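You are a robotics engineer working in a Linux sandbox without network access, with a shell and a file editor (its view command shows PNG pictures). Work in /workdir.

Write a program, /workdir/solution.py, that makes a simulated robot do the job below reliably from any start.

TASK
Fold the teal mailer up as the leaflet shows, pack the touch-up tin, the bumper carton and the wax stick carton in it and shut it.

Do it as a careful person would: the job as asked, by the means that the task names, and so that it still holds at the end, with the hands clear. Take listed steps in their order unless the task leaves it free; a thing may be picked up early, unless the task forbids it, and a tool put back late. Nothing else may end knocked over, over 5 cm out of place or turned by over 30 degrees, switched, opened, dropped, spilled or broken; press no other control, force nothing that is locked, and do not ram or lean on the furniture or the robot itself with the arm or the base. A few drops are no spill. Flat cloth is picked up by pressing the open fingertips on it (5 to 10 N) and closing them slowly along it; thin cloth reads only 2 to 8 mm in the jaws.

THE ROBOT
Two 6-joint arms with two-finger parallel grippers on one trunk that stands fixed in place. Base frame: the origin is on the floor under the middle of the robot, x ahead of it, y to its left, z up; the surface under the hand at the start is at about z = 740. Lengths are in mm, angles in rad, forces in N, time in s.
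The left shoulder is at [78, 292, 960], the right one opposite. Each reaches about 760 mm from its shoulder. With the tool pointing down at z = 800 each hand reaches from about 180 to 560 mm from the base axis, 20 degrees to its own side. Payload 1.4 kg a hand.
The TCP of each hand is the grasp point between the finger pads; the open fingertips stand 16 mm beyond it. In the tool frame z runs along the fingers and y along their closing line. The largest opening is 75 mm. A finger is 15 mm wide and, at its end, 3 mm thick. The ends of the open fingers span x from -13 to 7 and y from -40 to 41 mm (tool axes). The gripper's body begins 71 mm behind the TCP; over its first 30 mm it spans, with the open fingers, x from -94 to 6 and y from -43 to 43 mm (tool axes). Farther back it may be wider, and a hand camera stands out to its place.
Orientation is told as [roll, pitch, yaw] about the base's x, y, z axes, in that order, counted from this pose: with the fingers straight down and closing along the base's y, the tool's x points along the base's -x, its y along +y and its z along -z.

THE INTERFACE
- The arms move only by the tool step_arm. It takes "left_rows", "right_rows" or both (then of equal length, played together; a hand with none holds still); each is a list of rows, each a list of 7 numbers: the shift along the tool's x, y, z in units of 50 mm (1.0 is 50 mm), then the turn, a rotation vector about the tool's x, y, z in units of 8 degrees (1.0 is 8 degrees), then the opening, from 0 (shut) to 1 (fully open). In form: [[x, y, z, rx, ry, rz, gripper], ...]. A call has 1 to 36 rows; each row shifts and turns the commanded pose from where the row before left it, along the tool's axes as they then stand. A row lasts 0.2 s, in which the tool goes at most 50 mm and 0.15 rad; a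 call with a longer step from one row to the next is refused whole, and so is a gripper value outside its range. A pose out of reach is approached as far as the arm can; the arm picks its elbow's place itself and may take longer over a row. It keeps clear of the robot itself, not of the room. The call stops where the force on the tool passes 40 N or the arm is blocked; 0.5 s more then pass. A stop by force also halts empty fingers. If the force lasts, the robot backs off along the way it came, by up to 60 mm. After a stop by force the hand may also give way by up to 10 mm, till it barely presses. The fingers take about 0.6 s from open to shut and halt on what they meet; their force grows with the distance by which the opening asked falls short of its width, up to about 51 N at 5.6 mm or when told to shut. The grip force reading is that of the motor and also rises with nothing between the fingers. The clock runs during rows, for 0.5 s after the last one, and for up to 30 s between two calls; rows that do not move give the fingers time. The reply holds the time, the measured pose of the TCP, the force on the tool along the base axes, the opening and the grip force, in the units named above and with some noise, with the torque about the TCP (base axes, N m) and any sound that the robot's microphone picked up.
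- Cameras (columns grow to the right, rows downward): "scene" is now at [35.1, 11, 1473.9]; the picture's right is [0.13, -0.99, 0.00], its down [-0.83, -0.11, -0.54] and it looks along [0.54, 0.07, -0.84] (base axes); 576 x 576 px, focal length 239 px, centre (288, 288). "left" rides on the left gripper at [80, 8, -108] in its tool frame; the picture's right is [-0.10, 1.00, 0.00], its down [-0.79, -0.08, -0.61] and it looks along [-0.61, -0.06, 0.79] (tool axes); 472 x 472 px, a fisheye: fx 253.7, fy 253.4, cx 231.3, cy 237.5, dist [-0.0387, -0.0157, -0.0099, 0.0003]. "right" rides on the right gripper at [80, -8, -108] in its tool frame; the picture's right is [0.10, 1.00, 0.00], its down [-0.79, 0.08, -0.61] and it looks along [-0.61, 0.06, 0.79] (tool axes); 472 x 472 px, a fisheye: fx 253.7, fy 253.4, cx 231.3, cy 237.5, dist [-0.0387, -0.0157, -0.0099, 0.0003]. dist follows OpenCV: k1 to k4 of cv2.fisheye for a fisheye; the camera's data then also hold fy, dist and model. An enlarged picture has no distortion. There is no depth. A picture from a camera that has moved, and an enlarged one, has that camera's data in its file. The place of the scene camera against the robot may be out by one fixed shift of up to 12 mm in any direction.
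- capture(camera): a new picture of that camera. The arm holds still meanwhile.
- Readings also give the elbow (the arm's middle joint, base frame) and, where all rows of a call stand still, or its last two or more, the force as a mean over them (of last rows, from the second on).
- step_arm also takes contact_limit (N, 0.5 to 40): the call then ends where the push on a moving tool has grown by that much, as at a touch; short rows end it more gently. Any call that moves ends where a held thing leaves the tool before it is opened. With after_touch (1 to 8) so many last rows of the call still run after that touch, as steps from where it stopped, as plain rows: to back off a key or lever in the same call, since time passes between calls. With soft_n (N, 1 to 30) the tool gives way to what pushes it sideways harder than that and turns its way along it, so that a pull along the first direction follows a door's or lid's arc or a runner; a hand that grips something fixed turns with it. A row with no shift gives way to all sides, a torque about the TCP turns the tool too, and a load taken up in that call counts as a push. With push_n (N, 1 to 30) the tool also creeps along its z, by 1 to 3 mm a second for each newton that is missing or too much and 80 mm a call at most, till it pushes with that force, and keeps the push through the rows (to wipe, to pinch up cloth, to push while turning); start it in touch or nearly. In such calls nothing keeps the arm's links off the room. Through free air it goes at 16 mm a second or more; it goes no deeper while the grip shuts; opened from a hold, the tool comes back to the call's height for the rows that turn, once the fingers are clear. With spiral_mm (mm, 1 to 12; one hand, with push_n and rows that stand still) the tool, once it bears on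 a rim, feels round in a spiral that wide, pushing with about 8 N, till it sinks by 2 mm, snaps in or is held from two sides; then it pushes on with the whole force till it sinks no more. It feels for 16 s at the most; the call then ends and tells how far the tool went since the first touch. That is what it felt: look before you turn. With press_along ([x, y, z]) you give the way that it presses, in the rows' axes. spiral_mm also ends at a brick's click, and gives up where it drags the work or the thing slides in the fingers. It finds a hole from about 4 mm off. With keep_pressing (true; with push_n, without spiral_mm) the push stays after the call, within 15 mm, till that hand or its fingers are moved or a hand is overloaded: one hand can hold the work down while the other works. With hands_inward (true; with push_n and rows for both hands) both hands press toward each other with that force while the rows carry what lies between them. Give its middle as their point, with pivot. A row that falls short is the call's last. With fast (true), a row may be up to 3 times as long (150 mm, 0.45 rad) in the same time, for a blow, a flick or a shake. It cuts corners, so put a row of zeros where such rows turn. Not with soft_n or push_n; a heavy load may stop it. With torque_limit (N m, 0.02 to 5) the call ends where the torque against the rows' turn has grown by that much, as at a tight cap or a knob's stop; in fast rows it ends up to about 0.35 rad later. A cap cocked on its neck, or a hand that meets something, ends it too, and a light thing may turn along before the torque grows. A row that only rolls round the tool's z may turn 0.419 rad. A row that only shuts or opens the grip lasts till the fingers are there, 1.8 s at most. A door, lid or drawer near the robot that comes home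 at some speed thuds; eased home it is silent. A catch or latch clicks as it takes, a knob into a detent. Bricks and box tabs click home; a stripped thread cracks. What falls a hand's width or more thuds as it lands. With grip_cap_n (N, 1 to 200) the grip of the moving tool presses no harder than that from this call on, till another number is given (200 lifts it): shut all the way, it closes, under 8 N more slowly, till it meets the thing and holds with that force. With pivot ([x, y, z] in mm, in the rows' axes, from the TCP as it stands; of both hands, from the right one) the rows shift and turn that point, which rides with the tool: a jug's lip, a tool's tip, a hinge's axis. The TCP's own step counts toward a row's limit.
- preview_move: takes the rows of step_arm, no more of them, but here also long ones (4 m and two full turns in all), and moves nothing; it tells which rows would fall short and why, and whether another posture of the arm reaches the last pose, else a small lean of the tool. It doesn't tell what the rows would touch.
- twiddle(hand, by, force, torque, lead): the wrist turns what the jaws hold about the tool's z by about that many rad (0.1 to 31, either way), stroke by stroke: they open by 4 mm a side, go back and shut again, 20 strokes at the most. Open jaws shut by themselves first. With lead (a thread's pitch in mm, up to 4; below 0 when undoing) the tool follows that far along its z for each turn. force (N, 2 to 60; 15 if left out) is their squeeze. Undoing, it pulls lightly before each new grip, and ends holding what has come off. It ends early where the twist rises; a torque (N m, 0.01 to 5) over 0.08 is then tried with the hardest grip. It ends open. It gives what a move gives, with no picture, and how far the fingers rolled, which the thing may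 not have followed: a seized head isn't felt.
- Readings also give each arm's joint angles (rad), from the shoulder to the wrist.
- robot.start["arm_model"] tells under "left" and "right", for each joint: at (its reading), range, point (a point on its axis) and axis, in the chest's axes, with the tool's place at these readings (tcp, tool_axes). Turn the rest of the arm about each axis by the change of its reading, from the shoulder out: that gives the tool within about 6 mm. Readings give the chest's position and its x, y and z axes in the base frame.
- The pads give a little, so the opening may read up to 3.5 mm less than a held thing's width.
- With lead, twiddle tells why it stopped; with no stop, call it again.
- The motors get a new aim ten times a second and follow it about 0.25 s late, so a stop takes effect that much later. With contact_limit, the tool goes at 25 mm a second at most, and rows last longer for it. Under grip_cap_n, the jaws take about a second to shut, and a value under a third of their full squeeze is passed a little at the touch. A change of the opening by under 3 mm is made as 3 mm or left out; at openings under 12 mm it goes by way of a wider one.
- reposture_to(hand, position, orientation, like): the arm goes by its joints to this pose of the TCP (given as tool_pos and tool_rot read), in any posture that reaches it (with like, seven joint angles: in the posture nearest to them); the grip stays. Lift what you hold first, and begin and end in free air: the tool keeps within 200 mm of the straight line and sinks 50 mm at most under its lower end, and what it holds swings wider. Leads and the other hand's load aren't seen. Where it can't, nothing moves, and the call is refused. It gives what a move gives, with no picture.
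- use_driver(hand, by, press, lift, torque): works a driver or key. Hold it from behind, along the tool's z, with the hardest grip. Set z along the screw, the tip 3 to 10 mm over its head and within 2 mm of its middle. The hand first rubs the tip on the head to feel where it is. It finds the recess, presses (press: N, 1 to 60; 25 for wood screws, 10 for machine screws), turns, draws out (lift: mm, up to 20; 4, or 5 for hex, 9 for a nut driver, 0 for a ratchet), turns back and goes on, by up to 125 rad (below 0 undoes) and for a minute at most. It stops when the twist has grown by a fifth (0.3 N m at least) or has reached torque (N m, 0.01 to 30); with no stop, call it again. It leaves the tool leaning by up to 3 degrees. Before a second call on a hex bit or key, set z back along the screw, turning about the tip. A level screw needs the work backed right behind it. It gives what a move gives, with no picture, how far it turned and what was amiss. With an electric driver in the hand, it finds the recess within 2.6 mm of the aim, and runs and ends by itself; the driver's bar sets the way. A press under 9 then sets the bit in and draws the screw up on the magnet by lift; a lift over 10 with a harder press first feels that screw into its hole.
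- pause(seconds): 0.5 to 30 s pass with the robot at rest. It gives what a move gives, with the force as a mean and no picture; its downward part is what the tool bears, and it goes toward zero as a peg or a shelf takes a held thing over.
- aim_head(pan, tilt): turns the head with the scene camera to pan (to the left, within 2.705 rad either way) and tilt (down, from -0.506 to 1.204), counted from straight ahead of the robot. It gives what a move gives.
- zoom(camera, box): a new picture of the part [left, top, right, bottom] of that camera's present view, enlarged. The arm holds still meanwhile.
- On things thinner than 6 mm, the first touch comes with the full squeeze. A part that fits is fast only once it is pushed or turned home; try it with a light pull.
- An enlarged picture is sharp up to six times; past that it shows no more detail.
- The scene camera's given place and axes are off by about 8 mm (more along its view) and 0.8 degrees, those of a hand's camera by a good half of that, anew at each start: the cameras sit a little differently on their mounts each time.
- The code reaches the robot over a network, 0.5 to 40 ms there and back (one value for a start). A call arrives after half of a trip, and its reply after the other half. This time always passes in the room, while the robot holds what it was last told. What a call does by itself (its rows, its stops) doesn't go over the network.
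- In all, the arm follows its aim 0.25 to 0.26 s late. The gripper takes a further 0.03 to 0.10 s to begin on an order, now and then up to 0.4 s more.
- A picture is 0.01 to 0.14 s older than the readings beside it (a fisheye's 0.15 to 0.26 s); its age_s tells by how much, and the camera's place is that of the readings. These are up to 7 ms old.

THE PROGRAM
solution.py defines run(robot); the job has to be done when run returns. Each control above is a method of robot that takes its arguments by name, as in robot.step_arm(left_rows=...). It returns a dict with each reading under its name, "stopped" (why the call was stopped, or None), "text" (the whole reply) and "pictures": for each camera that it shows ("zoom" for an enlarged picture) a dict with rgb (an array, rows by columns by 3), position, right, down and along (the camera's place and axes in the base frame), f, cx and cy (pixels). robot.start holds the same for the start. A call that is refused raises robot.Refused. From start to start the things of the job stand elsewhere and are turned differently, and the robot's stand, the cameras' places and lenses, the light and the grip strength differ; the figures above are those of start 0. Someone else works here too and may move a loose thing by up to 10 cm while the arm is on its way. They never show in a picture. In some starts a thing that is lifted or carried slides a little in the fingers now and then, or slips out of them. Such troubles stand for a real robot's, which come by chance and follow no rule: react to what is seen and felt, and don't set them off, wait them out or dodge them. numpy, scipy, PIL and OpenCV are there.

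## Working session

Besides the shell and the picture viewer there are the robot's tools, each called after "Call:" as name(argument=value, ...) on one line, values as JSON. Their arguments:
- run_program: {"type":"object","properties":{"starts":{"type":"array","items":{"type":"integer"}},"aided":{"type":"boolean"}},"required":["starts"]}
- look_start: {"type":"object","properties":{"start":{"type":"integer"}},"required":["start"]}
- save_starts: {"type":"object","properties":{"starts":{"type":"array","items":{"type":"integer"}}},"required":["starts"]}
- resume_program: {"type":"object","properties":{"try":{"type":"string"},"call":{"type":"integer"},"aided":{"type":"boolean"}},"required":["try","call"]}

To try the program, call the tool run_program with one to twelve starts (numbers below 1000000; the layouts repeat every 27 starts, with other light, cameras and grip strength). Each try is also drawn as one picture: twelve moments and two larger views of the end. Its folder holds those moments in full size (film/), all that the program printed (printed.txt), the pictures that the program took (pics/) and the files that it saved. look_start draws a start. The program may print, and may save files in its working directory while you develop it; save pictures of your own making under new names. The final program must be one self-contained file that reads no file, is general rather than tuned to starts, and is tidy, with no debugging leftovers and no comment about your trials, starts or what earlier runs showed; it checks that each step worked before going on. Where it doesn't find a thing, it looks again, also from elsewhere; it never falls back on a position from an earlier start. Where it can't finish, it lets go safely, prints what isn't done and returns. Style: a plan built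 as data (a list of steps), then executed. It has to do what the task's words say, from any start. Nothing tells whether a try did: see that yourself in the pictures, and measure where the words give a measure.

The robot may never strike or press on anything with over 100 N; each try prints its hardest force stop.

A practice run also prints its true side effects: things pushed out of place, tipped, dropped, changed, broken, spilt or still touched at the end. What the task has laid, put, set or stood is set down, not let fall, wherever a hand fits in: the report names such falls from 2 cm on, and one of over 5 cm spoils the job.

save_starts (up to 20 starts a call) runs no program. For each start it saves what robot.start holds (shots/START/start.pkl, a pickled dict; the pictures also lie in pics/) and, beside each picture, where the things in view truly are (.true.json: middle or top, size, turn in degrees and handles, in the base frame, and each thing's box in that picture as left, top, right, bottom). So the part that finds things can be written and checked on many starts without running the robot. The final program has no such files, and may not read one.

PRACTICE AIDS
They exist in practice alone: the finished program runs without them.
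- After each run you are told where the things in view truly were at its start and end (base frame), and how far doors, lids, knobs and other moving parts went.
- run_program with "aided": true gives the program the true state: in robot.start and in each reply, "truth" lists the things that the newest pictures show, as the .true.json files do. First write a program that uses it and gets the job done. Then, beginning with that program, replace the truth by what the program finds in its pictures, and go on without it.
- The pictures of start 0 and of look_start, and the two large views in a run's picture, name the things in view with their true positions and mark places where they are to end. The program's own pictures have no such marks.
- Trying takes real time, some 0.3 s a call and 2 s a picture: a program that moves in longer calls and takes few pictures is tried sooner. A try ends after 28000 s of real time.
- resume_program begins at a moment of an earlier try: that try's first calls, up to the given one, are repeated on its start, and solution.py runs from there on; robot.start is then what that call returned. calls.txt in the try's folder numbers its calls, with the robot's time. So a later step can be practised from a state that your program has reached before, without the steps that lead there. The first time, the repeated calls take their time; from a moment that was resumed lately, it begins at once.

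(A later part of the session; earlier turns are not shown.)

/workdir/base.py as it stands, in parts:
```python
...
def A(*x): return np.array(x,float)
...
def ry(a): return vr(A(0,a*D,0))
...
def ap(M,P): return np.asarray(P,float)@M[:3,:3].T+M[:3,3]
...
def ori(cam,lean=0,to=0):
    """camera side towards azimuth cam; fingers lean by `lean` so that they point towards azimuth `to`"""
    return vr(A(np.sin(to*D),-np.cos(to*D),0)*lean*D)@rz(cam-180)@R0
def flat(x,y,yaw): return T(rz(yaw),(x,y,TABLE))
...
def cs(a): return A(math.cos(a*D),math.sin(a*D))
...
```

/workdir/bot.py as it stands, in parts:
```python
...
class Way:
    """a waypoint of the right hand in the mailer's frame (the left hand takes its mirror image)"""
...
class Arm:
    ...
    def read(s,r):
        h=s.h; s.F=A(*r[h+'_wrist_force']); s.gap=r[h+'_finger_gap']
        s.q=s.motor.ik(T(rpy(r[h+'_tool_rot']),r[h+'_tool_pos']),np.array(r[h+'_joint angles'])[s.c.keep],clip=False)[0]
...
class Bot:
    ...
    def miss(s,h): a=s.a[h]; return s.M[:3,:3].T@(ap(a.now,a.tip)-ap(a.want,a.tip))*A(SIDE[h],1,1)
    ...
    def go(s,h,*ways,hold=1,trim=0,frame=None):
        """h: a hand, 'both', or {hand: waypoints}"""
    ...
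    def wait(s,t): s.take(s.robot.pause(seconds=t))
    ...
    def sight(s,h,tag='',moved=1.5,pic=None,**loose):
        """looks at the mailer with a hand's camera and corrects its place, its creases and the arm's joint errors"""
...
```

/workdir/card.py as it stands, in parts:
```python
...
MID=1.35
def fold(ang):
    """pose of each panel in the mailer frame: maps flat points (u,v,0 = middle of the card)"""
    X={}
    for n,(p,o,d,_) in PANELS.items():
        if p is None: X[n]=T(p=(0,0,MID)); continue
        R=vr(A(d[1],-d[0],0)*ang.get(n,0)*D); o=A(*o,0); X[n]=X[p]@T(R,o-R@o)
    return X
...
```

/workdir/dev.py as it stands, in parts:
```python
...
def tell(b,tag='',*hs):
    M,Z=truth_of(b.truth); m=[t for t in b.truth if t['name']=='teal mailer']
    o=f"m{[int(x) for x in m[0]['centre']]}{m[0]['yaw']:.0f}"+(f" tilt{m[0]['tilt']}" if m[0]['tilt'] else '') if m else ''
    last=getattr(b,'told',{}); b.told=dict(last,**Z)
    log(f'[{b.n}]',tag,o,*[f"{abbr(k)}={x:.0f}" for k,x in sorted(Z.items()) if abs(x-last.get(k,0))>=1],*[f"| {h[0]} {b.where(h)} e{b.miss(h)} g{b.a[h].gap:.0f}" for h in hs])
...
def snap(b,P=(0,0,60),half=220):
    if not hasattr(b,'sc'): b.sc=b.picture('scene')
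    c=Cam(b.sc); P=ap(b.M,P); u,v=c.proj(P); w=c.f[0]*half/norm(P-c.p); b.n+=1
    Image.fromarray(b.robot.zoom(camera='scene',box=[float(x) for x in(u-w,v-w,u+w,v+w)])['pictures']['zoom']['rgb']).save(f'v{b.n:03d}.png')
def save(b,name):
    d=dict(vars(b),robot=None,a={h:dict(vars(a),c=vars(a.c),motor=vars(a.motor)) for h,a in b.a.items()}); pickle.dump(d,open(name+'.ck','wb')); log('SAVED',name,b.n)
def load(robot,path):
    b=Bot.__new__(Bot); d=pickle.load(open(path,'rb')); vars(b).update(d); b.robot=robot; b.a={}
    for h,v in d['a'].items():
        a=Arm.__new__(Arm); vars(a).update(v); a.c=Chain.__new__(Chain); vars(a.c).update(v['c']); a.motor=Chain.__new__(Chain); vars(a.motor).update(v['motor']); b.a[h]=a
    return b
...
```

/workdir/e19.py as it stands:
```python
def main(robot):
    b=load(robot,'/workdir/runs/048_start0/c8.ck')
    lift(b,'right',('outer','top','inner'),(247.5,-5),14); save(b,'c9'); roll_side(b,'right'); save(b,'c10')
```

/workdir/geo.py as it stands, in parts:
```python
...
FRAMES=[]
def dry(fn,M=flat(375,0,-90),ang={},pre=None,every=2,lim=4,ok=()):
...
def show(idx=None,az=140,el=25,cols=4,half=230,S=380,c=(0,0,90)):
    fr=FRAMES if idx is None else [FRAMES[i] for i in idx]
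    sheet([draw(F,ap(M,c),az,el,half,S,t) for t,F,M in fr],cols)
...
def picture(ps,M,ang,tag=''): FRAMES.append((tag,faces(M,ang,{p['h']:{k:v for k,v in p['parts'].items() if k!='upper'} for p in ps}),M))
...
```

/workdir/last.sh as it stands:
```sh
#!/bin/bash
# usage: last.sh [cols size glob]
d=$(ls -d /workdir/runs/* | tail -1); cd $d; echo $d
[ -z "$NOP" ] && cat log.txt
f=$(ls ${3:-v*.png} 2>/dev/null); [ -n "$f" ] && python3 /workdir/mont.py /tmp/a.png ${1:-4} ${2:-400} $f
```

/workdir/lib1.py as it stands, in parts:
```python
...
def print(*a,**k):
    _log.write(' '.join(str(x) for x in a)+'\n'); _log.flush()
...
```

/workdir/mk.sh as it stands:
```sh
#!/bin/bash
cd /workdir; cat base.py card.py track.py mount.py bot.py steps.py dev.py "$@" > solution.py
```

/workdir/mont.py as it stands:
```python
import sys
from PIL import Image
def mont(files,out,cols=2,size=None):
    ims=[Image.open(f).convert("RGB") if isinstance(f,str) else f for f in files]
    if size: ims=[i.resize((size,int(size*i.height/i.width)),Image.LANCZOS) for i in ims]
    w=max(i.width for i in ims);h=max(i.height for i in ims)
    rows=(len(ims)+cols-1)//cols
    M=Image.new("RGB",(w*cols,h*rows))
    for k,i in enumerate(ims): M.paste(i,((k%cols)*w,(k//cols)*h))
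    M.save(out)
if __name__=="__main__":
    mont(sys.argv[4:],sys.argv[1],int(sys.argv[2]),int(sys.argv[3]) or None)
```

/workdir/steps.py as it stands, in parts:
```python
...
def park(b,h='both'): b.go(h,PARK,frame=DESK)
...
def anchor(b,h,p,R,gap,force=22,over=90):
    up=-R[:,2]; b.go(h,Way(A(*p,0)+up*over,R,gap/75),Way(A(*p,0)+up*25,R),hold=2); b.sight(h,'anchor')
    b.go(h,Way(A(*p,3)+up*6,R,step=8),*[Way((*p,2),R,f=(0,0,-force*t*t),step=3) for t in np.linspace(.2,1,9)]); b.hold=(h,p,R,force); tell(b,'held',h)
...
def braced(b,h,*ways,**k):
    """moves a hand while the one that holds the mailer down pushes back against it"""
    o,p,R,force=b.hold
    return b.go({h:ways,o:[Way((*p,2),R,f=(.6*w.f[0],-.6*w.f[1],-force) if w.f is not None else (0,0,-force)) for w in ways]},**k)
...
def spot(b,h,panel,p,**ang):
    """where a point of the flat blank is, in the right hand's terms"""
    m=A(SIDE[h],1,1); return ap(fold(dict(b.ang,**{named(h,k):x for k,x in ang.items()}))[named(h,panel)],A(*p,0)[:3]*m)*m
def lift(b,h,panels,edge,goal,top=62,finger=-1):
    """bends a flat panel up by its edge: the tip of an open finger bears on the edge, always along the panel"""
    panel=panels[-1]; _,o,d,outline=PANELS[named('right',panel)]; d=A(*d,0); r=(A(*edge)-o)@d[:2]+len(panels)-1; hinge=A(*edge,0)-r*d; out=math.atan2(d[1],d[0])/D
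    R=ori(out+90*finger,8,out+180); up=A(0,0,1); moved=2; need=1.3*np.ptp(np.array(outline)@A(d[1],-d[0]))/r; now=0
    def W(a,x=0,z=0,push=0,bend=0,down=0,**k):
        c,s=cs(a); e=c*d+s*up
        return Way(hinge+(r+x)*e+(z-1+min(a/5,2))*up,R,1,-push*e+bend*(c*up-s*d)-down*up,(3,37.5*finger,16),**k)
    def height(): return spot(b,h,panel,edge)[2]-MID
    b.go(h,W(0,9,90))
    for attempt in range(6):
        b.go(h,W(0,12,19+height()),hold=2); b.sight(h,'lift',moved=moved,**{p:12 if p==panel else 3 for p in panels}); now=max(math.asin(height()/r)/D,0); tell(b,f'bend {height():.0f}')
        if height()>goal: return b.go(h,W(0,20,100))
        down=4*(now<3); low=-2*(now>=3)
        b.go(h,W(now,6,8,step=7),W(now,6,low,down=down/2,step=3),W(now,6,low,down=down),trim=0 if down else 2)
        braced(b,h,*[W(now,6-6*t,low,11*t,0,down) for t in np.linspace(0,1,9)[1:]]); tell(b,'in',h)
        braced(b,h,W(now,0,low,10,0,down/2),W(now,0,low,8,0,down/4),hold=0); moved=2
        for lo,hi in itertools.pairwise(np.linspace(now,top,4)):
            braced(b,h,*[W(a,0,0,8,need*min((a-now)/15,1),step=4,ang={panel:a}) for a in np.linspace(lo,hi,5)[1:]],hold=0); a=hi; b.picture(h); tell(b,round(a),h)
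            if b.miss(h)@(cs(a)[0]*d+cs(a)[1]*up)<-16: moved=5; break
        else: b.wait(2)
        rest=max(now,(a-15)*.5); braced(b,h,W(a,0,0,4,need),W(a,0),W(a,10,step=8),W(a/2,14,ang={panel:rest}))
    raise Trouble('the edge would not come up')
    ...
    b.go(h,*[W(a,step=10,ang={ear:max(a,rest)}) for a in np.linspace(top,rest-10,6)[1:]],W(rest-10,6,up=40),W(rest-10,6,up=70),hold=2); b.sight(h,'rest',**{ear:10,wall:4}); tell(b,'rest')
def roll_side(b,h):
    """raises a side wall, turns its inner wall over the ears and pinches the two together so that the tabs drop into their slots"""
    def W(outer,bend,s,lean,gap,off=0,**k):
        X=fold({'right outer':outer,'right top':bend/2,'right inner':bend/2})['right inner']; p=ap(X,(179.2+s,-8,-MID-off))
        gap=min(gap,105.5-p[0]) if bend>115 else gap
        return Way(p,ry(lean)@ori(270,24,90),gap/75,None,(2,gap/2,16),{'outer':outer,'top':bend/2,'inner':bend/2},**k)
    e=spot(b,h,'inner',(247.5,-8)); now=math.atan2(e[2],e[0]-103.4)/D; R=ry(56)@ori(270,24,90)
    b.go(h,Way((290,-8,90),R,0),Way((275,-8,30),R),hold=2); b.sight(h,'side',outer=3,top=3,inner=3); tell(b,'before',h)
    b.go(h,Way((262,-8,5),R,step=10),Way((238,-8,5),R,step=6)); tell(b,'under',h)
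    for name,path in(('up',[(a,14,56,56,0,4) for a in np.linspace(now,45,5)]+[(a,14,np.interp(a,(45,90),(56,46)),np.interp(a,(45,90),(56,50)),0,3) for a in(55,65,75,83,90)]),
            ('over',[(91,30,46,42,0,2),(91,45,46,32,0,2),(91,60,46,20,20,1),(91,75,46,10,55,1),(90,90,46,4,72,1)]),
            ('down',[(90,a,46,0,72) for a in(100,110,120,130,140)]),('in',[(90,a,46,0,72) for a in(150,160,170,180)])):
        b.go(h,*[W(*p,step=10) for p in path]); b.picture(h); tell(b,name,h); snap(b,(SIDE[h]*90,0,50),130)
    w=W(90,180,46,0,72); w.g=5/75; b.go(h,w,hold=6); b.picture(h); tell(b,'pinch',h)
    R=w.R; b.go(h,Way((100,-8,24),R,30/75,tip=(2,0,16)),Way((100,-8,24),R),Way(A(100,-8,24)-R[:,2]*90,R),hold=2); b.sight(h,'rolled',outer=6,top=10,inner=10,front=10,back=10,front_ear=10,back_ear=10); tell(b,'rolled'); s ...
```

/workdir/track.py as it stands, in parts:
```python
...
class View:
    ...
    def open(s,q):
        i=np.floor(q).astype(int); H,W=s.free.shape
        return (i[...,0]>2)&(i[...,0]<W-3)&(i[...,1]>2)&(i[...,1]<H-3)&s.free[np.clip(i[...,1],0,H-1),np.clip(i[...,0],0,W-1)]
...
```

```bash
cd /workdir; ./last.sh 4 300
```

```text
/workdir/runs/052_start0
[209] see r lift 137 0.87 [-1.3 -1.5  1.2]
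[209] bend 2 m[389, -5, 741]-85
[211] in m[390, -5, 741]-85 | r [240.3  -8.6   1.7] e[-7.1 -3.6  0.2] g75
[214] 22 m[390, -5, 741]-85 ri=9 ro=2 rt=9 | r [237.5  -7.7  28.3] e[-4.9 -2.7  1.2] g75
[216] 42 m[390, -5, 741]-85 ri=23 ro=-0 rt=16 rw=32 | r [227.4  -7.6  45.6] e[-2.1 -2.6 -2.3] g75
[218] 62 m[390, -5, 741]-85 back=58 ri=44 ro=4 rw=63 | r [204.4  -7.3  57.9] e[-5.9 -2.3 -5.2] g75
[222] see r lift 192 0.91 [ 0.2  1.8 -0.9] ri:25/21 rt:0/3
[222] bend 29 m[390, -5, 741]-85 back=62 ri=21 ro=0 rt=3
SAVED c9 223
[225] see r side 231 0.64 [ 1.6  0.6 -0.2] ri:25/21 rt:0/3 ro:2/0
[225] before m[390, -5, 741]-85 lid=2 | r [273.9  -9.3  28.7] e[-2.6 -2.  -1.1] g0
[226] under m[390, -5, 741]-85 | r [237.5  -8.9   5.2] e[-0.5 -0.9  0.2] g0
[228] up m[390, -5, 741]-85 rbe=80 rfe=83 ri=39 ro=72 rt=13 rw=34 | r [ 95.3  -8.4 125.9] e[-0.3 -0.4  3.1] g0
[231] over m[390, -5, 741]-85 rbe=78 rfe=82 ri=23 ro=69 rt=6 | r [58.  -1.9 81.1] e[5.5 6.1 3.6] g72
[234] down m[390, -5, 741]-85 rbe=77 rfe=77 ri=44 ro=46 rt=17 | r [112.8  -4.6  47.7] e[46.6  3.4  9.5] g40
[237] in m[390, -5, 741]-85 ri=42 ro=26 rt=44 | r [154.3  -5.6  32.7] e[59.2  2.4  8.6] g12
[240] pinch m[390, -5, 741]-85 ri=24 ro=23 rt=60 | r [156.3  -6.   30.7] e[61.3  2.   6.6] g7
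[242] see r rolled 191 0.72 [-0.5 -2.1 -1.1] ri:90/22 rt:88/31 rfe:41/78 ro:84/61
[242] rolled m[390, -5, 741]-85 rfe=78 ri=22 ro=61 rt=31
SAVED c10 243
```

View /tmp/a.png

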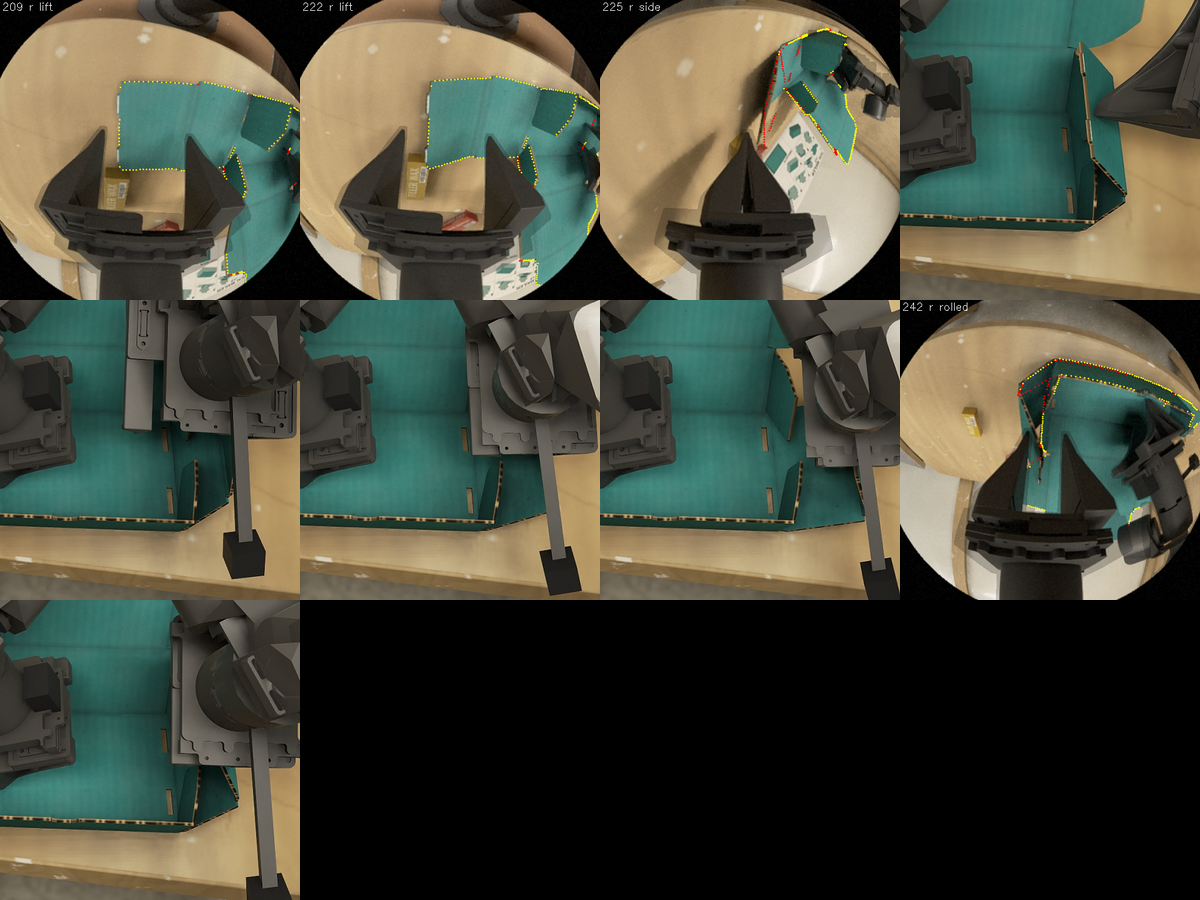

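```bash
cd /workdir; python3 - <<'E'
s=open('steps.py').read()
s=s[:s.index("def roll_side")]
s+='''def roll_side(b,h,v=-8):
    """raises a side wall; one finger then holds it up while the other turns the inner wall over the ears, and the two pinch its tabs home"""
    def point(outer,bend,s,off=0): return ap(fold({'right outer':outer,'right top':bend*bend/360,'right inner':bend-bend*bend/360})['right inner'],(179.2+s,v,-MID-off))
    def W(p,lean,gap,f=(0,0),**k): return Way(p,ry(lean)@ori(270,24,90),gap/75,(-f[0],0,-f[1]),(2,gap/2,16),**k)
    def state(outer,bend): return {'outer':outer,'top':bend*bend/360,'inner':bend-bend*bend/360}
    def rising(outer,bend,s,gap): return W(point(outer,bend,s,2),56,gap,2.5*cs(outer-70)*(1,-1)@A(0,-1)*0+2.5*cs(90-outer)*(1,-1),step=10,ang=state(outer,bend))
    def turning(bend):
        p=point(90,bend,38); d=p-A(104.8,v,np.interp(bend,(50,180),(52,31))); f=np.interp(bend,(50,90,130,180),(5,4,4,3)),np.interp(bend,(50,90,150,180),(2,4,2,1))
        return W(p,math.atan2(d[2],-d[0])/D,norm(d),f,step=8,ang=state(90,bend))
    e=spot(b,h,'inner',(247.5,v)); bend=b.ang[h+' top']+b.ang[h+' inner']
    b.go(h,W((290,v,90),56,0),W((270,v,20),56,0),W((e[0]+14,v,6),56,0,step=10),W((e[0]-10,v,6),56,0,step=6)); tell(b,'under',h)
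    for name,path in(('up',[rising(o,bend+k,s,g) for o,k,s,g in((3,5,58,0),(12,8,54,0),(25,10,48,0),(40,12,42,0),(55,14,40,25),(70,16,38,50))]),('upright',[rising(80,45,38,58),turning(50)]),
            ('over',[turning(a) for a in range(60,91,10)]),('down',[turning(a) for a in range(100,141,10)]),('in',[turning(a) for a in range(150,181,10)])):
        braced(b,h,*path,hold=2); b.picture(h); tell(b,name,h); snap(b,(SIDE[h]*90,0,50),130)
    w=turning(180); w.g=5/75; b.go(h,w,hold=6); b.picture(h); tell(b,'pinch',h)
    R=w.R; b.go(h,Way((100,v,31),R,40/75,tip=(2,0,16)),Way((100,v,31),R),Way(A(100,v,31)-R[:,2]*90,R),hold=2); b.picture(h); tell(b,'rolled'); snap(b,(SIDE[h]*90,0,50),130)
'''.replace("2.5*cs(outer-70)*(1,-1)@A(0,-1)*0+","")
s=s.replace("R=ori(out+90*finger,8,out+180); up=A(0,0,1); moved","up=A(0,0,1); moved").replace("top=62,finger=-1):","top=62,finger=-1,tilt=0):")
s=s.replace("        c,s=cs(a); e=c*d+s*up\n","        c,s=cs(a); e=c*d+s*up; R=ori(out+90*finger,8,out+180)@ry(-np.interp(a,(10,40),(0,tilt)))\n")
open('steps.py','w').write(s)
E
cat > d4.py <<'E'
from geo import *
for tilt in(0,-20,20):
  ang={'back':72,'front':75,'lid':4,'right wing':30,'right outer':0,**{f'{h} {w} ear':88 for h in HANDS for w in('front','back')}}
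  def pre(b): park(b); anchor(b,'left',(50,-3),ori(0,26,180),42)
  def f(b):
    b.picture=lambda h:0; b.miss=lambda h:np.zeros(3)
    lift(b,'right',('outer','top','inner'),(247.5,-5),14,tilt=tilt)
    if tilt>0: roll_side(b,'right')
  print('--',tilt); FRAMES.clear(); dry(f,flat(385,0,-90),ang,pre=pre,lim=8,ok=('base','inner','outer','top'))
show(range(8,16),az=185,el=15,half=200,S=300,c=(80,0,90))
E
python3 d4.py
```

```text
-- 0
41 r:f+1/rw=-0 r:f+2/rw=-3
62 r:f+1/rw=1 r:f+2/rw=-8 r:rail/rw=1
see lift r:f+1/rw=2 r:f+2/rw=-8 r:rail/rw=1
-- -20
41 r:f+1/rw=-1 r:f+2/rw=-5
62 r:f+1/rw=-8 r:f+2/rw=-8 r:rail/rw=-6
see lift r:f+1/rw=-7 r:f+2/rw=-8 r:rail/rw=-6
-- 20
41 r:f+2/rw=6
over r:f-0/rfe=2
down r:f-0/rfe=1
in r:f+1/ri=-0 r:f-0/rfe=1 r:f-1/rfe=6 r:f-1/ro=4 r:f-1/rt=5 r:f+0/rfe=1 r:f+1/rfe=1 r:f+1/ro=2 r:f+1/rt=-0
```

View /tmp/a.png

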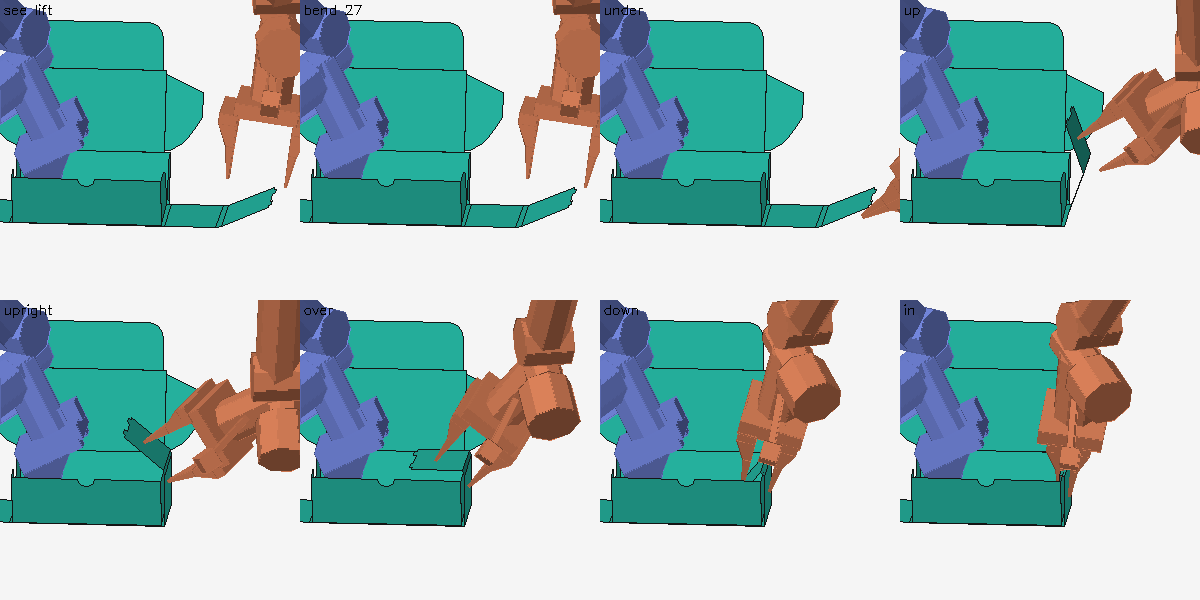

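```bash
cd /workdir; sed -i 's/(247.5,-5),14)/(247.5,-5),14,tilt=24)/' e19.py; ./mk.sh e19.py
```

```text
(no output)
```

Call:
resume_program(try="048_start0", call=206, aided=true)

```text
start 0: the program ran to its end; ended at 383 s after 38 calls; force stops 0; side effects: kit box is still touched; kit box right inner is still touched; picture: runs/053_start0/film.png
truly, at the start (base frame, mm): teal mailer middle [440.0, 57.0, 741.0], turned -71.0 degrees; touch-up tin middle [645.0, 437.0, 751.0], turned 155.0 degrees; teal mailer inside top [444.0, 58.0, 743.0], turned -71.0 degrees; bumper carton middle [640.0, -152.0, 750.0], turned 142.0 degrees; wax stick carton middle [466.0, -243.0, 749.0], turned 179.0 degrees; teal mailer right front ear middle [397.0, -91.0, 741.0], turned to -0.0 degrees (shut 90.0, open 0.0); teal mailer front wall middle [355.0, 26.0, 741.0], turned to 0.0 degrees (shut 90.0, open 0.0); teal mailer left front ear middle [314.0, 145.0, 741.0], turned to -0.0 degrees (shut 90.0, open 0.0); teal mailer right outer wall middle [486.0, -74.0, 741.0], turned to -0.0 degrees (shut 90.0, open 0.0); teal mailer right wall top middle [498.0, -109.0, 741.0], turned to 0.0 degrees (shut 90.0, open 0.0); teal mailer left wall top middle [382.0, 222.0, 741.0], turned to 0.0 degrees (shut 90.0, open 0.0); teal mailer left outer wall middle [394.0, 187.0, 741.0], turned to -0.0 degrees (shut 90.0, open 0.0); teal mailer left inner wall middle [369.0, 258.0, 741.0], turned to 0.0 degrees (shut 90.0, open 0.0); teal mailer right inner wall middle [511.0, -144.0, 741.0], turned to 0.0 degrees (shut 90.0, open 0.0); teal mailer left back ear middle [483.0, 204.0, 741.0], turned to 0.0 degrees (shut 90.0, open 0.0); teal mailer right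 back ear middle [566.0, -32.0, 741.0], turned to 0.0 degrees (shut 90.0, open 0.0)
truly, at the end (base frame, mm): teal mailer middle [390.0, -5.0, 741.0], turned -85.0 degrees; teal mailer inside top [394.0, -5.0, 743.0], turned -85.0 degrees; bumper carton middle [640.0, -152.0, 750.0], turned 142.0 degrees; wax stick carton middle [501.0, -250.0, 749.0], turned 178.0 degrees; teal mailer right inner wall middle [400.0, -124.0, 848.0], turned to -23.8 degrees (shut 90.0, open 0.0); teal mailer left front ear middle [330.0, 97.0, 782.0], turned to 75.5 degrees (shut 90.0, open 0.0); teal mailer right wall top middle [399.0, -110.0, 814.0], turned to 1.8 degrees (shut 90.0, open 0.0); teal mailer left back ear middle [438.0, 106.0, 783.0], turned to 74.4 degrees (shut 90.0, open 0.0); teal mailer left outer wall middle [378.0, 133.0, 742.0], turned to 0.1 degrees (shut 90.0, open 0.0); teal mailer right front ear middle [348.0, -108.0, 783.0], turned to 91.3 degrees (shut 90.0, open 0.0); teal mailer front wall middle [317.0, -11.0, 772.0], turned to 61.3 degrees (shut 90.0, open 0.0); teal mailer back wall middle [467.0, 2.0, 769.0], turned to 53.0 degrees (shut 90.0, open 0.0); teal mailer right outer wall middle [399.0, -109.0, 776.0], turned to 88.3 degrees (shut 90.0, open 0.0); teal mailer left wall top middle [375.0, 170.0, 742.0], turned to -0.6 degrees (shut 90.0, open 0.0); teal mailer right back ear middle [454.0, -100.0, 783.0], turned to 89.7 degrees (shut 90.0, open 0.0); teal mailer left inner wall middle [372.0, 207.0, 742.0], turned to 1.0 degrees (shut 90.0, open 0.0)
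truly, parts that move: teal mailer right front ear turns from 90 (shut) to 0 (open) degrees: -0 at the start, -0 to 157.9 on the way, 91.3 at the end; teal mailer front wall turns from 90 (shut) to 0 (open) degrees: 0 at the start, 0 to 74 on the way, 61.3 at the end; teal mailer left front ear turns from 90 (shut) to 0 (open) degrees: -0 at the start, -0 to 75.5 on the way, 75.5 at the end; teal mailer right outer wall turns from 90 (shut) to 0 (open) degrees: -0 at the start, -0 to 126.9 on the way, 88.3 at the end; teal mailer right wall top turns from 90 (shut) to 0 (open) degrees: 0 at the start, -6.9 to 15.4 on the way, 1.8 at the end; teal mailer left wall top turns from 90 (shut) to 0 (open) degrees: 0 at the start, -0.6 to 0 on the way, -0.6 at the end; teal mailer left outer wall turns from 90 (shut) to 0 (open) degrees: -0 at the start, -0 to 0.1 on the way, 0.1 at the end; teal mailer left inner wall turns from 90 (shut) to 0 (open) degrees: 0 at the start, 0 to 1 on the way, 1 at the end
```

```bash
cd /workdir; ./last.sh 4 300
```

```text
/workdir/runs/053_start0
[209] see r lift 140 0.85 [-1.2 -1.4  1.2]
[209] bend 2 m[389, -5, 741]-85
[211] in m[390, -5, 741]-85 | r [240.5  -8.8   1.6] e[-6.9 -3.8  0.2] g75
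[214] 22 m[390, -5, 741]-85 ri=12 rt=12 | r [236.2  -7.7  28.1] e[-6.3 -2.7  1. ] g75
[216] 42 m[390, -5, 741]-85 ri=36 rt=15 | r [216.6  -7.7  48.1] e[-12.9  -2.7   0.2] g75
[218] 62 m[390, -5, 741]-85 ri=53 ro=8 rt=13 | r [191.2 -13.7  58.7] e[-19.   -8.7  -4.4] g75
[222] see r lift 191 0.9 [-0.1  2.9 -0.7] ri:29/26 rt:0/2
[222] bend 32 m[390, -5, 741]-85 ri=26 ro=0 rt=2
SAVED c9 223
[224] under m[390, -5, 741]-85 | r [228.9  -9.9   6.3] e[-0.4 -1.9  0.3] g0
[226] up m[390, -5, 741]-85 ri=32 ro=57 rt=7 | r [115.7  -3.1 120.6] e[-0.1  4.9 11.9] g50
[229] upright m[390, -5, 741]-85 rbe=103 rfe=111 ri=-15 ro=95 rt=-4 | r [ 69.5  -4.4 122.7] e[-4.8  3.6 20.1] g58
[232] over m[390, -5, 741]-85 back=64 front=69 rbe=133 rfe=146 ri=-13 ro=104 rt=-3 | r [ 48.2  -3.  105.2] e[-14.5   5.   27.3] g52
[235] down m[390, -5, 741]-85 back=51 front=52 rbe=155 rfe=158 ri=-18 ro=118 rt=-7 | r [40.2 -1.6 77.1] e[-32.1   6.4  31.1] g33
!! 237 stopped in row 5 (right hand): the held thing left the tool; the commanded pose is now the measured one
[238] in m[390, -5, 741]-85 back=42 front=43 rbe=153 rfe=155 ri=-43 ro=124 rt=-6 | r [58.6  1.1 66.4] e[0. 0. 0.] g10
[241] pinch m[390, -5, 741]-85 back=38 front=39 rbe=152 ri=-45 ro=127 | r [56.6  0.6 62.2] e[-38.5   8.6  30. ] g8
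[243] rolled m[390, -5, 741]-85 back=53 front=61 rbe=90 rfe=91 ri=-24 ro=88 rt=2
SAVED c10 244
```

View /tmp/a.png

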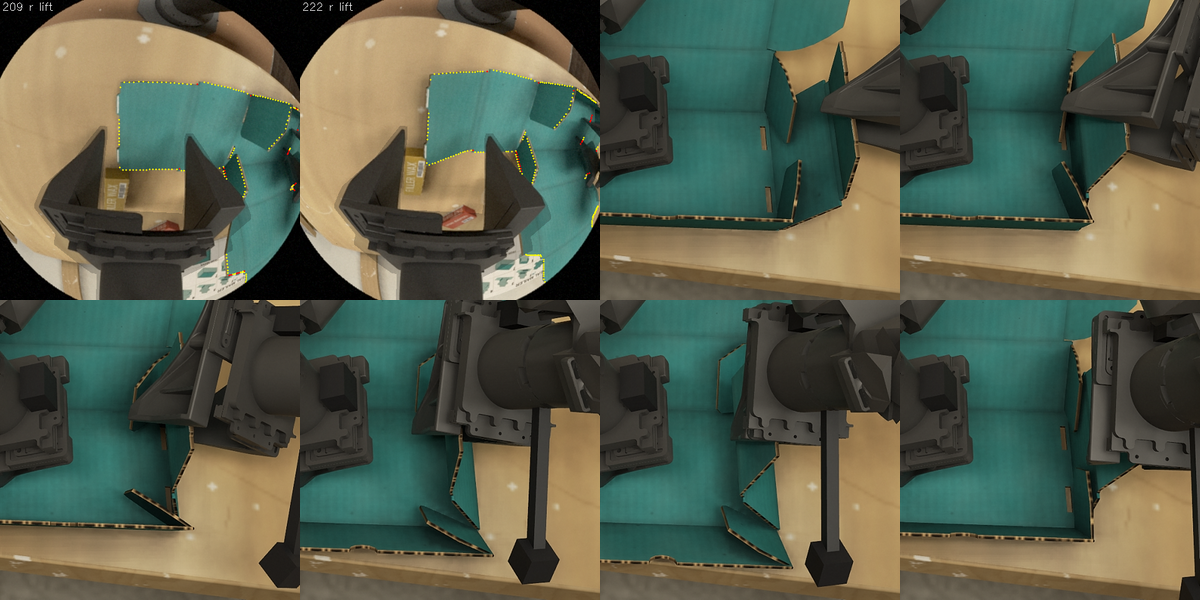

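```bash
cd /workdir; python3 - <<'E'
s=open('steps.py').read()
s=s[:s.index("def roll_side")]
s+='''def firmly(b,h,ways,more=None,most=5):
    """goes through the waypoints one by one, leaning harder on whatever holds the hand back"""
    more=np.zeros(3) if more is None else more
    for w in ways:
        w.f=more+(0 if w.f is None else A(*w.f)); braced(b,h,w,hold=0); more[:]=np.clip(more-.15*b.miss(h),-most,most)
def roll_side(b,h,v=-8):
    """raises a side wall; one finger then holds it up while the other turns the inner wall over the ears, and the two pinch its tabs home"""
    def state(outer,bend): return {'outer':outer,'top':bend*bend/360,'inner':bend-bend*bend/360}
    def point(outer,bend,off=0): return ap(fold({'right '+k:x for k,x in state(outer,bend).items()})['right inner'],(217,v,-MID-off))
    def W(p,lean,gap,f=(0,0),**k): return Way(p,ry(lean)@ori(270,24,90),gap/75,(-f[0],0,-f[1]),(2,gap/2,16),**k)
    def rising(outer,bend,gap): return W(point(outer,bend,1),57,gap,2.5*cs(90-outer-bend)*(1,-1),step=10,ang=state(outer,bend))
    def turning(bend):
        p=point(90,bend); d=p-A(104.8,v,np.interp(bend,(50,180),(52,31))); f=np.interp(bend,(50,90,130,180),(2,2,3.5,3.5)),np.interp(bend,(50,90,150,180),(3,4,2,1))
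        return W(p,math.atan2(d[2],-d[0])/D,norm(d),f,step=8,ang=state(90,bend))
    e=spot(b,h,'inner',(247.5,v)); more=np.zeros(3)
    b.go(h,W((290,v,90),57,0),W((270,v,20),57,0),W((e[0]+14,v,6),57,0,step=10),W((max(e[0]-e[2]+5,211),v,6),57,0,step=6)); tell(b,'under',h)
    for name,path in(('up',[rising(*x) for x in((2,38,0),(12,40,0),(25,40,0),(40,42,0))]),('upright',[rising(*x) for x in((55,44,25),(68,46,45),(80,48,56))]+[turning(50)]),
            ('over',[turning(a) for a in range(60,91,10)]),('down',[turning(a) for a in range(100,141,10)]),('in',[turning(a) for a in range(150,181,10)])):
        firmly(b,h,path,more); b.picture(h); tell(b,f'{name} {more}',h); snap(b,(SIDE[h]*90,0,50),130)
    w=turning(180); w.f+=more; w.g=5/75; b.go(h,w,hold=6); b.picture(h); tell(b,'pinch',h)
    R=w.R; b.go(h,Way((100,v,31),R,40/75,tip=(2,0,16)),Way((100,v,31),R),Way(A(100,v,31)-R[:,2]*90,R),hold=2); b.picture(h); tell(b,'rolled'); snap(b,(SIDE[h]*90,0,50),130)
'''
s=s.replace("need=1.3*np.ptp","need=1.05*np.ptp")
open('steps.py','w').write(s)
E
cat > e19.py <<'E'
def main(robot):
    b=load(robot,'/workdir/runs/053_start0/c9.ck')
    roll_side(b,'right'); save(b,'c10')
E
./mk.sh e19.py
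```

```text
(no output)
```

Call:
resume_program(try="053_start0", call=223, aided=true)

```text
start 0: the program ran to its end; ended at 393 s after 37 calls; force stops 0; side effects: kit box is still touched; picture: runs/054_start0/film.png
truly, at the start (base frame, mm): teal mailer middle [440.0, 57.0, 741.0], turned -71.0 degrees; touch-up tin middle [645.0, 437.0, 751.0], turned 155.0 degrees; teal mailer inside top [444.0, 58.0, 743.0], turned -71.0 degrees; bumper carton middle [640.0, -152.0, 750.0], turned 142.0 degrees; wax stick carton middle [466.0, -243.0, 749.0], turned 179.0 degrees; teal mailer right front ear middle [397.0, -91.0, 741.0], turned to -0.0 degrees (shut 90.0, open 0.0); teal mailer front wall middle [355.0, 26.0, 741.0], turned to 0.0 degrees (shut 90.0, open 0.0); teal mailer left front ear middle [314.0, 145.0, 741.0], turned to -0.0 degrees (shut 90.0, open 0.0); teal mailer right outer wall middle [486.0, -74.0, 741.0], turned to -0.0 degrees (shut 90.0, open 0.0); teal mailer right wall top middle [498.0, -109.0, 741.0], turned to 0.0 degrees (shut 90.0, open 0.0); teal mailer left wall top middle [382.0, 222.0, 741.0], turned to 0.0 degrees (shut 90.0, open 0.0); teal mailer left outer wall middle [394.0, 187.0, 741.0], turned to -0.0 degrees (shut 90.0, open 0.0); teal mailer left inner wall middle [369.0, 258.0, 741.0], turned to 0.0 degrees (shut 90.0, open 0.0); teal mailer right inner wall middle [511.0, -144.0, 741.0], turned to 0.0 degrees (shut 90.0, open 0.0); teal mailer left back ear middle [483.0, 204.0, 741.0], turned to 0.0 degrees (shut 90.0, open 0.0); teal mailer right back ear middle [566.0, -32.0, 741.0], turned to 0.0 degrees (shut 90.0, open 0.0)
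truly, at the end (base frame, mm): teal mailer middle [390.0, -5.0, 741.0], turned -85.0 degrees; teal mailer inside top [394.0, -5.0, 743.0], turned -85.0 degrees; bumper carton middle [640.0, -152.0, 750.0], turned 142.0 degrees; wax stick carton middle [501.0, -250.0, 749.0], turned 178.0 degrees; teal mailer left front ear middle [339.0, 97.0, 780.0], turned to 75.5 degrees (shut 90.0, open 0.0); teal mailer right inner wall middle [400.0, -130.0, 825.0], turned to 67.4 degrees (shut 90.0, open 0.0); teal mailer left back ear middle [427.0, 105.0, 781.0], turned to 74.4 degrees (shut 90.0, open 0.0); teal mailer left outer wall middle [378.0, 132.0, 742.0], turned to 0.1 degrees (shut 90.0, open 0.0); teal mailer front wall middle [324.0, -11.0, 775.0], turned to 74.7 degrees (shut 90.0, open 0.0); teal mailer right front ear middle [357.0, -114.0, 780.0], turned to 77.0 degrees (shut 90.0, open 0.0); teal mailer right wall top middle [402.0, -153.0, 798.0], turned to 16.7 degrees (shut 90.0, open 0.0); teal mailer back wall middle [459.0, 1.0, 773.0], turned to 67.0 degrees (shut 90.0, open 0.0); teal mailer right outer wall middle [400.0, -130.0, 768.0], turned to 50.6 degrees (shut 90.0, open 0.0); teal mailer left wall top middle [375.0, 170.0, 742.0], turned to -0.6 degrees (shut 90.0, open 0.0); teal mailer right back ear middle [445.0, -106.0, 782.0], turned to 76.7 degrees (shut 90.0, open 0.0); teal mailer right lid wing middle [489.0, -111.0, 861.0], turned to 29.2 degrees (shut 90.0, open 0.0)
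truly, parts that move: teal mailer right front ear turns from 90 (shut) to 0 (open) degrees: -0 at the start, -0 to 96.5 on the way, 77 at the end; teal mailer front wall turns from 90 (shut) to 0 (open) degrees: 0 at the start, 0 to 74.7 on the way, 74.7 at the end; teal mailer left front ear turns from 90 (shut) to 0 (open) degrees: -0 at the start, -0 to 75.5 on the way, 75.5 at the end; teal mailer right outer wall turns from 90 (shut) to 0 (open) degrees: -0 at the start, -0 to 92 on the way, 50.6 at the end; teal mailer right wall top turns from 90 (shut) to 0 (open) degrees: 0 at the start, 0 to 35.5 on the way, 16.7 at the end; teal mailer left wall top turns from 90 (shut) to 0 (open) degrees: 0 at the start, -0.6 to 0 on the way, -0.6 at the end; teal mailer left outer wall turns from 90 (shut) to 0 (open) degrees: -0 at the start, -0 to 0.1 on the way, 0.1 at the end; teal mailer left inner wall turns from 90 (shut) to 0 (open) degrees: 0 at the start, 0 to 0 on the way, 0 at the end
```

```bash
cd /workdir; ./last.sh 3 300
```

```text
/workdir/runs/054_start0
[224] under m[390, -5, 741]-85 ri=27 ro=1 rt=4 | r [211.8  -8.6   6.3] e[ 0.8 -0.6  0.3] g0
[229] up [ 0.9  0.3 -0.9] m[390, -5, 741]-85 ri=42 ro=35 rt=9 | r [169.3  -7.3  88.4] e[0.7 0.7 0.8] g0
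[235] upright [0.1 1.1 0.4] m[390, -5, 741]-85 rbe=87 rfe=88 ri=53 ro=85 rt=12 | r [77.  -6.6 98.4] e[ 2.5  1.4 -4. ] g59
[241] over [-0.1  0.1 -0.7] m[390, -5, 741]-85 rbe=90 rfe=90 ri=81 ro=90 rt=16 | r [64.4 -6.9 76.9] e[ 1.5  1.1 -1.1] g53
!! 247 stopped in row 1 (right hand): the held thing left the tool; the commanded pose is now the measured one
[248] down [ 1.   0.6 -1.1] m[390, -5, 741]-85 ri=121 rt=19 | r [70.8 -8.1 48.4] e[0. 0. 0.] g33
[254] in [ 4.4  0.5 -5. ] m[390, -5, 741]-85 ri=114 rt=35 | r [87.6 -6.8 42. ] e[-7.4  1.2  9.7] g26
[257] pinch m[390, -5, 741]-85 | r [88.2 -7.  41.9] e[-6.9  1.   9.6] g26
[259] rolled m[390, -5, 741]-85 rbe=77 rfe=77 ri=67 ro=51 rt=17
SAVED c10 260
```

View /tmp/a.png

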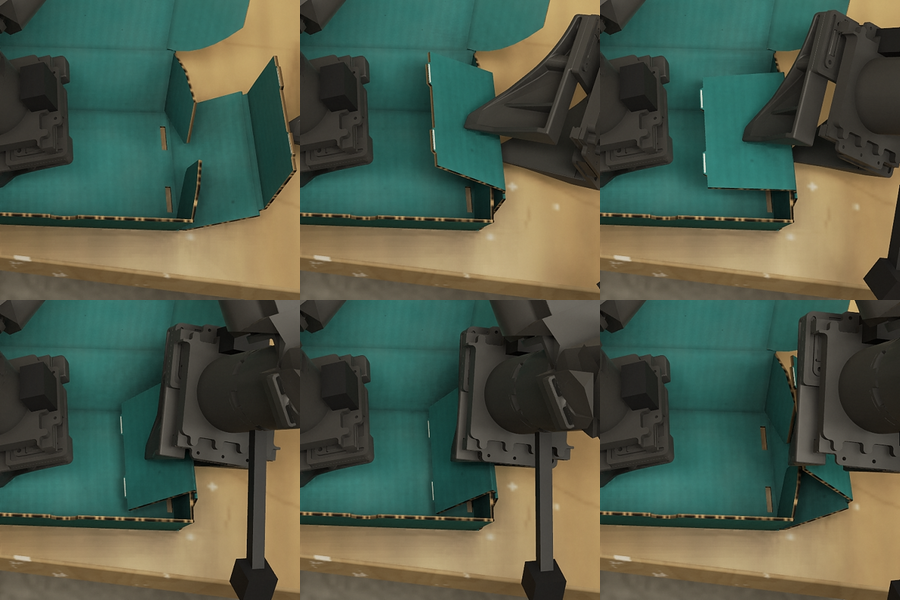

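```bash
cd /workdir
cat >> steps.py <<'E'
def straighten(b,h,wall,top=93):
    """pushes the front or back wall upright from outside"""
    sv=1 if wall=='back' else -1; R=ori(270,56,180)
    def W(a,off=0,u=90,f=0,up=0,**k): return Way(ap(fold({wall:a})[wall],(u,sv*105,-MID-off-(3 if sv>0 else 10)))-R[:,2]*up,R,0,(0,-sv*f,0),**k)
    now=b.ang[wall]; b.go(h,W(now,12,up=140),W(now,12,up=60),hold=2); b.sight(h,'wall',**{wall:6}); now=b.ang[wall]
    b.go(h,W(now,8),W(now)); firmly(b,h,[W(a,f=2,ang={wall:a}) for a in(*np.linspace(now,top,4)[1:],top)]); b.wait(2); b.picture(h); tell(b,'pushed',h)
    b.go(h,W(top),W(80,10,step=6,ang={wall:82}),W(80,10,up=60),hold=2); b.sight(h,'rest',**{wall:6}); tell(b,'rest'); b.go(h,W(80,10,up=140))
E
cat > d4.py <<'E'
from geo import *
ang={'back':67,'front':75,'lid':4,'right wing':30,'right inner':30,**{f'{h} {w} ear':78 for h in HANDS for w in('front','back')}}
def pre(b): park(b); anchor(b,'left',(50,-3),ori(0,26,180),42)
def f(b):
    b.picture=lambda h:0; b.miss=lambda h:np.zeros(3)
    straighten(b,'right','back'); straighten(b,'right','front'); roll_side(b,'right')
dry(f,flat(385,0,-90),ang,pre=pre,lim=8,ok=('base','inner','outer','top'))
E
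python3 d4.py
cat > e19.py <<'E'
def main(robot):
    b=load(robot,'/workdir/runs/053_start0/c9.ck')
    straighten(b,'right','back'); straighten(b,'right','front'); save(b,'c9b'); roll_side(b,'right'); save(b,'c10')
E
./mk.sh e19.py
```

```text
pushed r:f+0/back=-4 r:f+0/rbe=-4 r:f-0/back=-2 r:f-0/rbe=-2 r:rail/rw=-1 r:f+0/rw=5 r:f+1/rw=2 r:f+2/rw=2 l:f+1/lid=4 l:f+2/lid=3 l:f+2/lw=7 l:rail/lid=3 l:rail/lw=7 l:wrist2/tuck=-9
see rest l:wrist2/tuck=-2 r:f+0/back=3 r:f+0/rbe=3 r:f+0/rw=7 r:f-0/back=3 r:f-0/rbe=3
pushed r:f+0/front=-4 r:f+0/rfe=-4 r:f-0/front=-2 r:f-0/rfe=-2 l:f-1/front=2 l:f-2/front=3 l:rail/front=5
see rest l:f-1/front=2 l:f-2/front=3 l:rail/front=5 r:f+0/front=-3 r:f+0/rfe=-3 r:f-0/front=-2 r:f-0/rfe=-2
under r:f+1/ri=1
up [0. 0. 0.] r:f+1/ri=-2 r:f-1/ri=5
upright [0. 0. 0.] r:f-0/rfe=-1
over [0. 0. 0.] r:f+2/rw=5 r:f-0/rfe=-3 r:rail/rw=7
down [0. 0. 0.] r:f-0/rfe=-4 r:rail/rw=-1 r:f-2/rw=0 r:f-1/rfe=6
in [0. 0. 0.] r:f+1/rt=-0 r:f+1/ri=-0 r:f-0/rfe=-5 r:f-1/rfe=1 r:f-1/ro=5 r:f-1/rt=5 r:f-2/rw=0 r:rail/rw=-1 r:f+0/rfe=5 r:f+1/rfe=5 r:f+1/ro=2 r:lump/rw=5
rolled r:f-0/rfe=6 r:f-2/rw=-0 r:rail/rw=-1 r:lump/rw=5
```

```bash
cd /workdir; sed -i 's/def straighten(b,h,wall,top=93)/def straighten(b,h,wall,top=91)/; s/ry(lean)@ori(270,24,90),gap/ry(lean)@ori(270,30,90),gap/' steps.py; python3 d4.py | cut -c1-200 | tail -5; ./mk.sh e19.py
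```

```text
upright [0. 0. 0.] r:f-0/rfe=-1
over [0. 0. 0.] r:f-0/rfe=-3
down [0. 0. 0.] r:f-0/rfe=-4 r:f-1/rfe=5
in [0. 0. 0.] r:f+1/rt=-2 r:f+1/ri=-2 r:f-0/rfe=-5 r:f-1/rfe=1 r:f-1/ro=4 r:f-1/rt=5 r:f+0/rfe=4 r:f+1/rfe=4 r:f+1/ro=2
rolled r:f-0/rfe=6
```

Call:
resume_program(try="053_start0", call=223, aided=true)

```text
start 0: the program ran to its end; ended at 422 s after 61 calls; force stops 0; side effects: kit box is still touched; picture: runs/055_start0/film.png
truly, at the start (base frame, mm): teal mailer middle [440.0, 57.0, 741.0], turned -71.0 degrees; touch-up tin middle [645.0, 437.0, 751.0], turned 155.0 degrees; teal mailer inside top [444.0, 58.0, 743.0], turned -71.0 degrees; bumper carton middle [640.0, -152.0, 750.0], turned 142.0 degrees; wax stick carton middle [466.0, -243.0, 749.0], turned 179.0 degrees; teal mailer right front ear middle [397.0, -91.0, 741.0], turned to -0.0 degrees (shut 90.0, open 0.0); teal mailer front wall middle [355.0, 26.0, 741.0], turned to 0.0 degrees (shut 90.0, open 0.0); teal mailer left front ear middle [314.0, 145.0, 741.0], turned to -0.0 degrees (shut 90.0, open 0.0); teal mailer right outer wall middle [486.0, -74.0, 741.0], turned to -0.0 degrees (shut 90.0, open 0.0); teal mailer right wall top middle [498.0, -109.0, 741.0], turned to 0.0 degrees (shut 90.0, open 0.0); teal mailer left wall top middle [382.0, 222.0, 741.0], turned to 0.0 degrees (shut 90.0, open 0.0); teal mailer left outer wall middle [394.0, 187.0, 741.0], turned to -0.0 degrees (shut 90.0, open 0.0); teal mailer left inner wall middle [369.0, 258.0, 741.0], turned to 0.0 degrees (shut 90.0, open 0.0); teal mailer right inner wall middle [511.0, -144.0, 741.0], turned to 0.0 degrees (shut 90.0, open 0.0); teal mailer left back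 ear middle [483.0, 204.0, 741.0], turned to 0.0 degrees (shut 90.0, open 0.0); teal mailer right back ear middle [566.0, -32.0, 741.0], turned to 0.0 degrees (shut 90.0, open 0.0)
truly, at the end (base frame, mm): teal mailer middle [389.0, -5.0, 741.0], turned -86.0 degrees; teal mailer inside top [393.0, -5.0, 743.0], turned -86.0 degrees; bumper carton middle [640.0, -152.0, 750.0], turned 142.0 degrees; wax stick carton middle [501.0, -250.0, 749.0], turned 178.0 degrees; teal mailer left front ear middle [341.0, 98.0, 779.0], turned to 75.4 degrees (shut 90.0, open 0.0); teal mailer right inner wall middle [399.0, -129.0, 825.0], turned to 67.2 degrees (shut 90.0, open 0.0); teal mailer left back ear middle [429.0, 105.0, 782.0], turned to 74.4 degrees (shut 90.0, open 0.0); teal mailer left outer wall middle [378.0, 132.0, 742.0], turned to 0.1 degrees (shut 90.0, open 0.0); teal mailer right front ear middle [357.0, -114.0, 779.0], turned to 77.0 degrees (shut 90.0, open 0.0); teal mailer front wall middle [325.0, -10.0, 775.0], turned to 77.2 degrees (shut 90.0, open 0.0); teal mailer back wall middle [460.0, 0.0, 773.0], turned to 65.5 degrees (shut 90.0, open 0.0); teal mailer right wall top middle [400.0, -153.0, 798.0], turned to 18.3 degrees (shut 90.0, open 0.0); teal mailer right outer wall middle [399.0, -130.0, 768.0], turned to 50.9 degrees (shut 90.0, open 0.0); teal mailer left wall top middle [375.0, 170.0, 742.0], turned to -0.6 degrees (shut 90.0, open 0.0); teal mailer right back ear middle [445.0, -107.0, 782.0], turned to 76.7 degrees (shut 90.0, open 0.0); teal mailer right lid wing middle [483.0, -106.0, 863.0], turned to 52.8 degrees (shut 90.0, open 0.0)
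truly, parts that move: teal mailer right front ear turns from 90 (shut) to 0 (open) degrees: -0 at the start, -0 to 104.4 on the way, 77 at the end; teal mailer front wall turns from 90 (shut) to 0 (open) degrees: 0 at the start, 0 to 92.5 on the way, 77.2 at the end; teal mailer left front ear turns from 90 (shut) to 0 (open) degrees: -0 at the start, -0 to 75.5 on the way, 75.4 at the end; teal mailer right outer wall turns from 90 (shut) to 0 (open) degrees: -0 at the start, -0 to 93.3 on the way, 50.9 at the end; teal mailer right wall top turns from 90 (shut) to 0 (open) degrees: 0 at the start, 0 to 37.7 on the way, 18.3 at the end; teal mailer left wall top turns from 90 (shut) to 0 (open) degrees: 0 at the start, -0.6 to 0 on the way, -0.6 at the end; teal mailer left outer wall turns from 90 (shut) to 0 (open) degrees: -0 at the start, -0 to 0.1 on the way, 0.1 at the end; teal mailer left inner wall turns from 90 (shut) to 0 (open) degrees: 0 at the start, 0 to 1 on the way, 1 at the end
```

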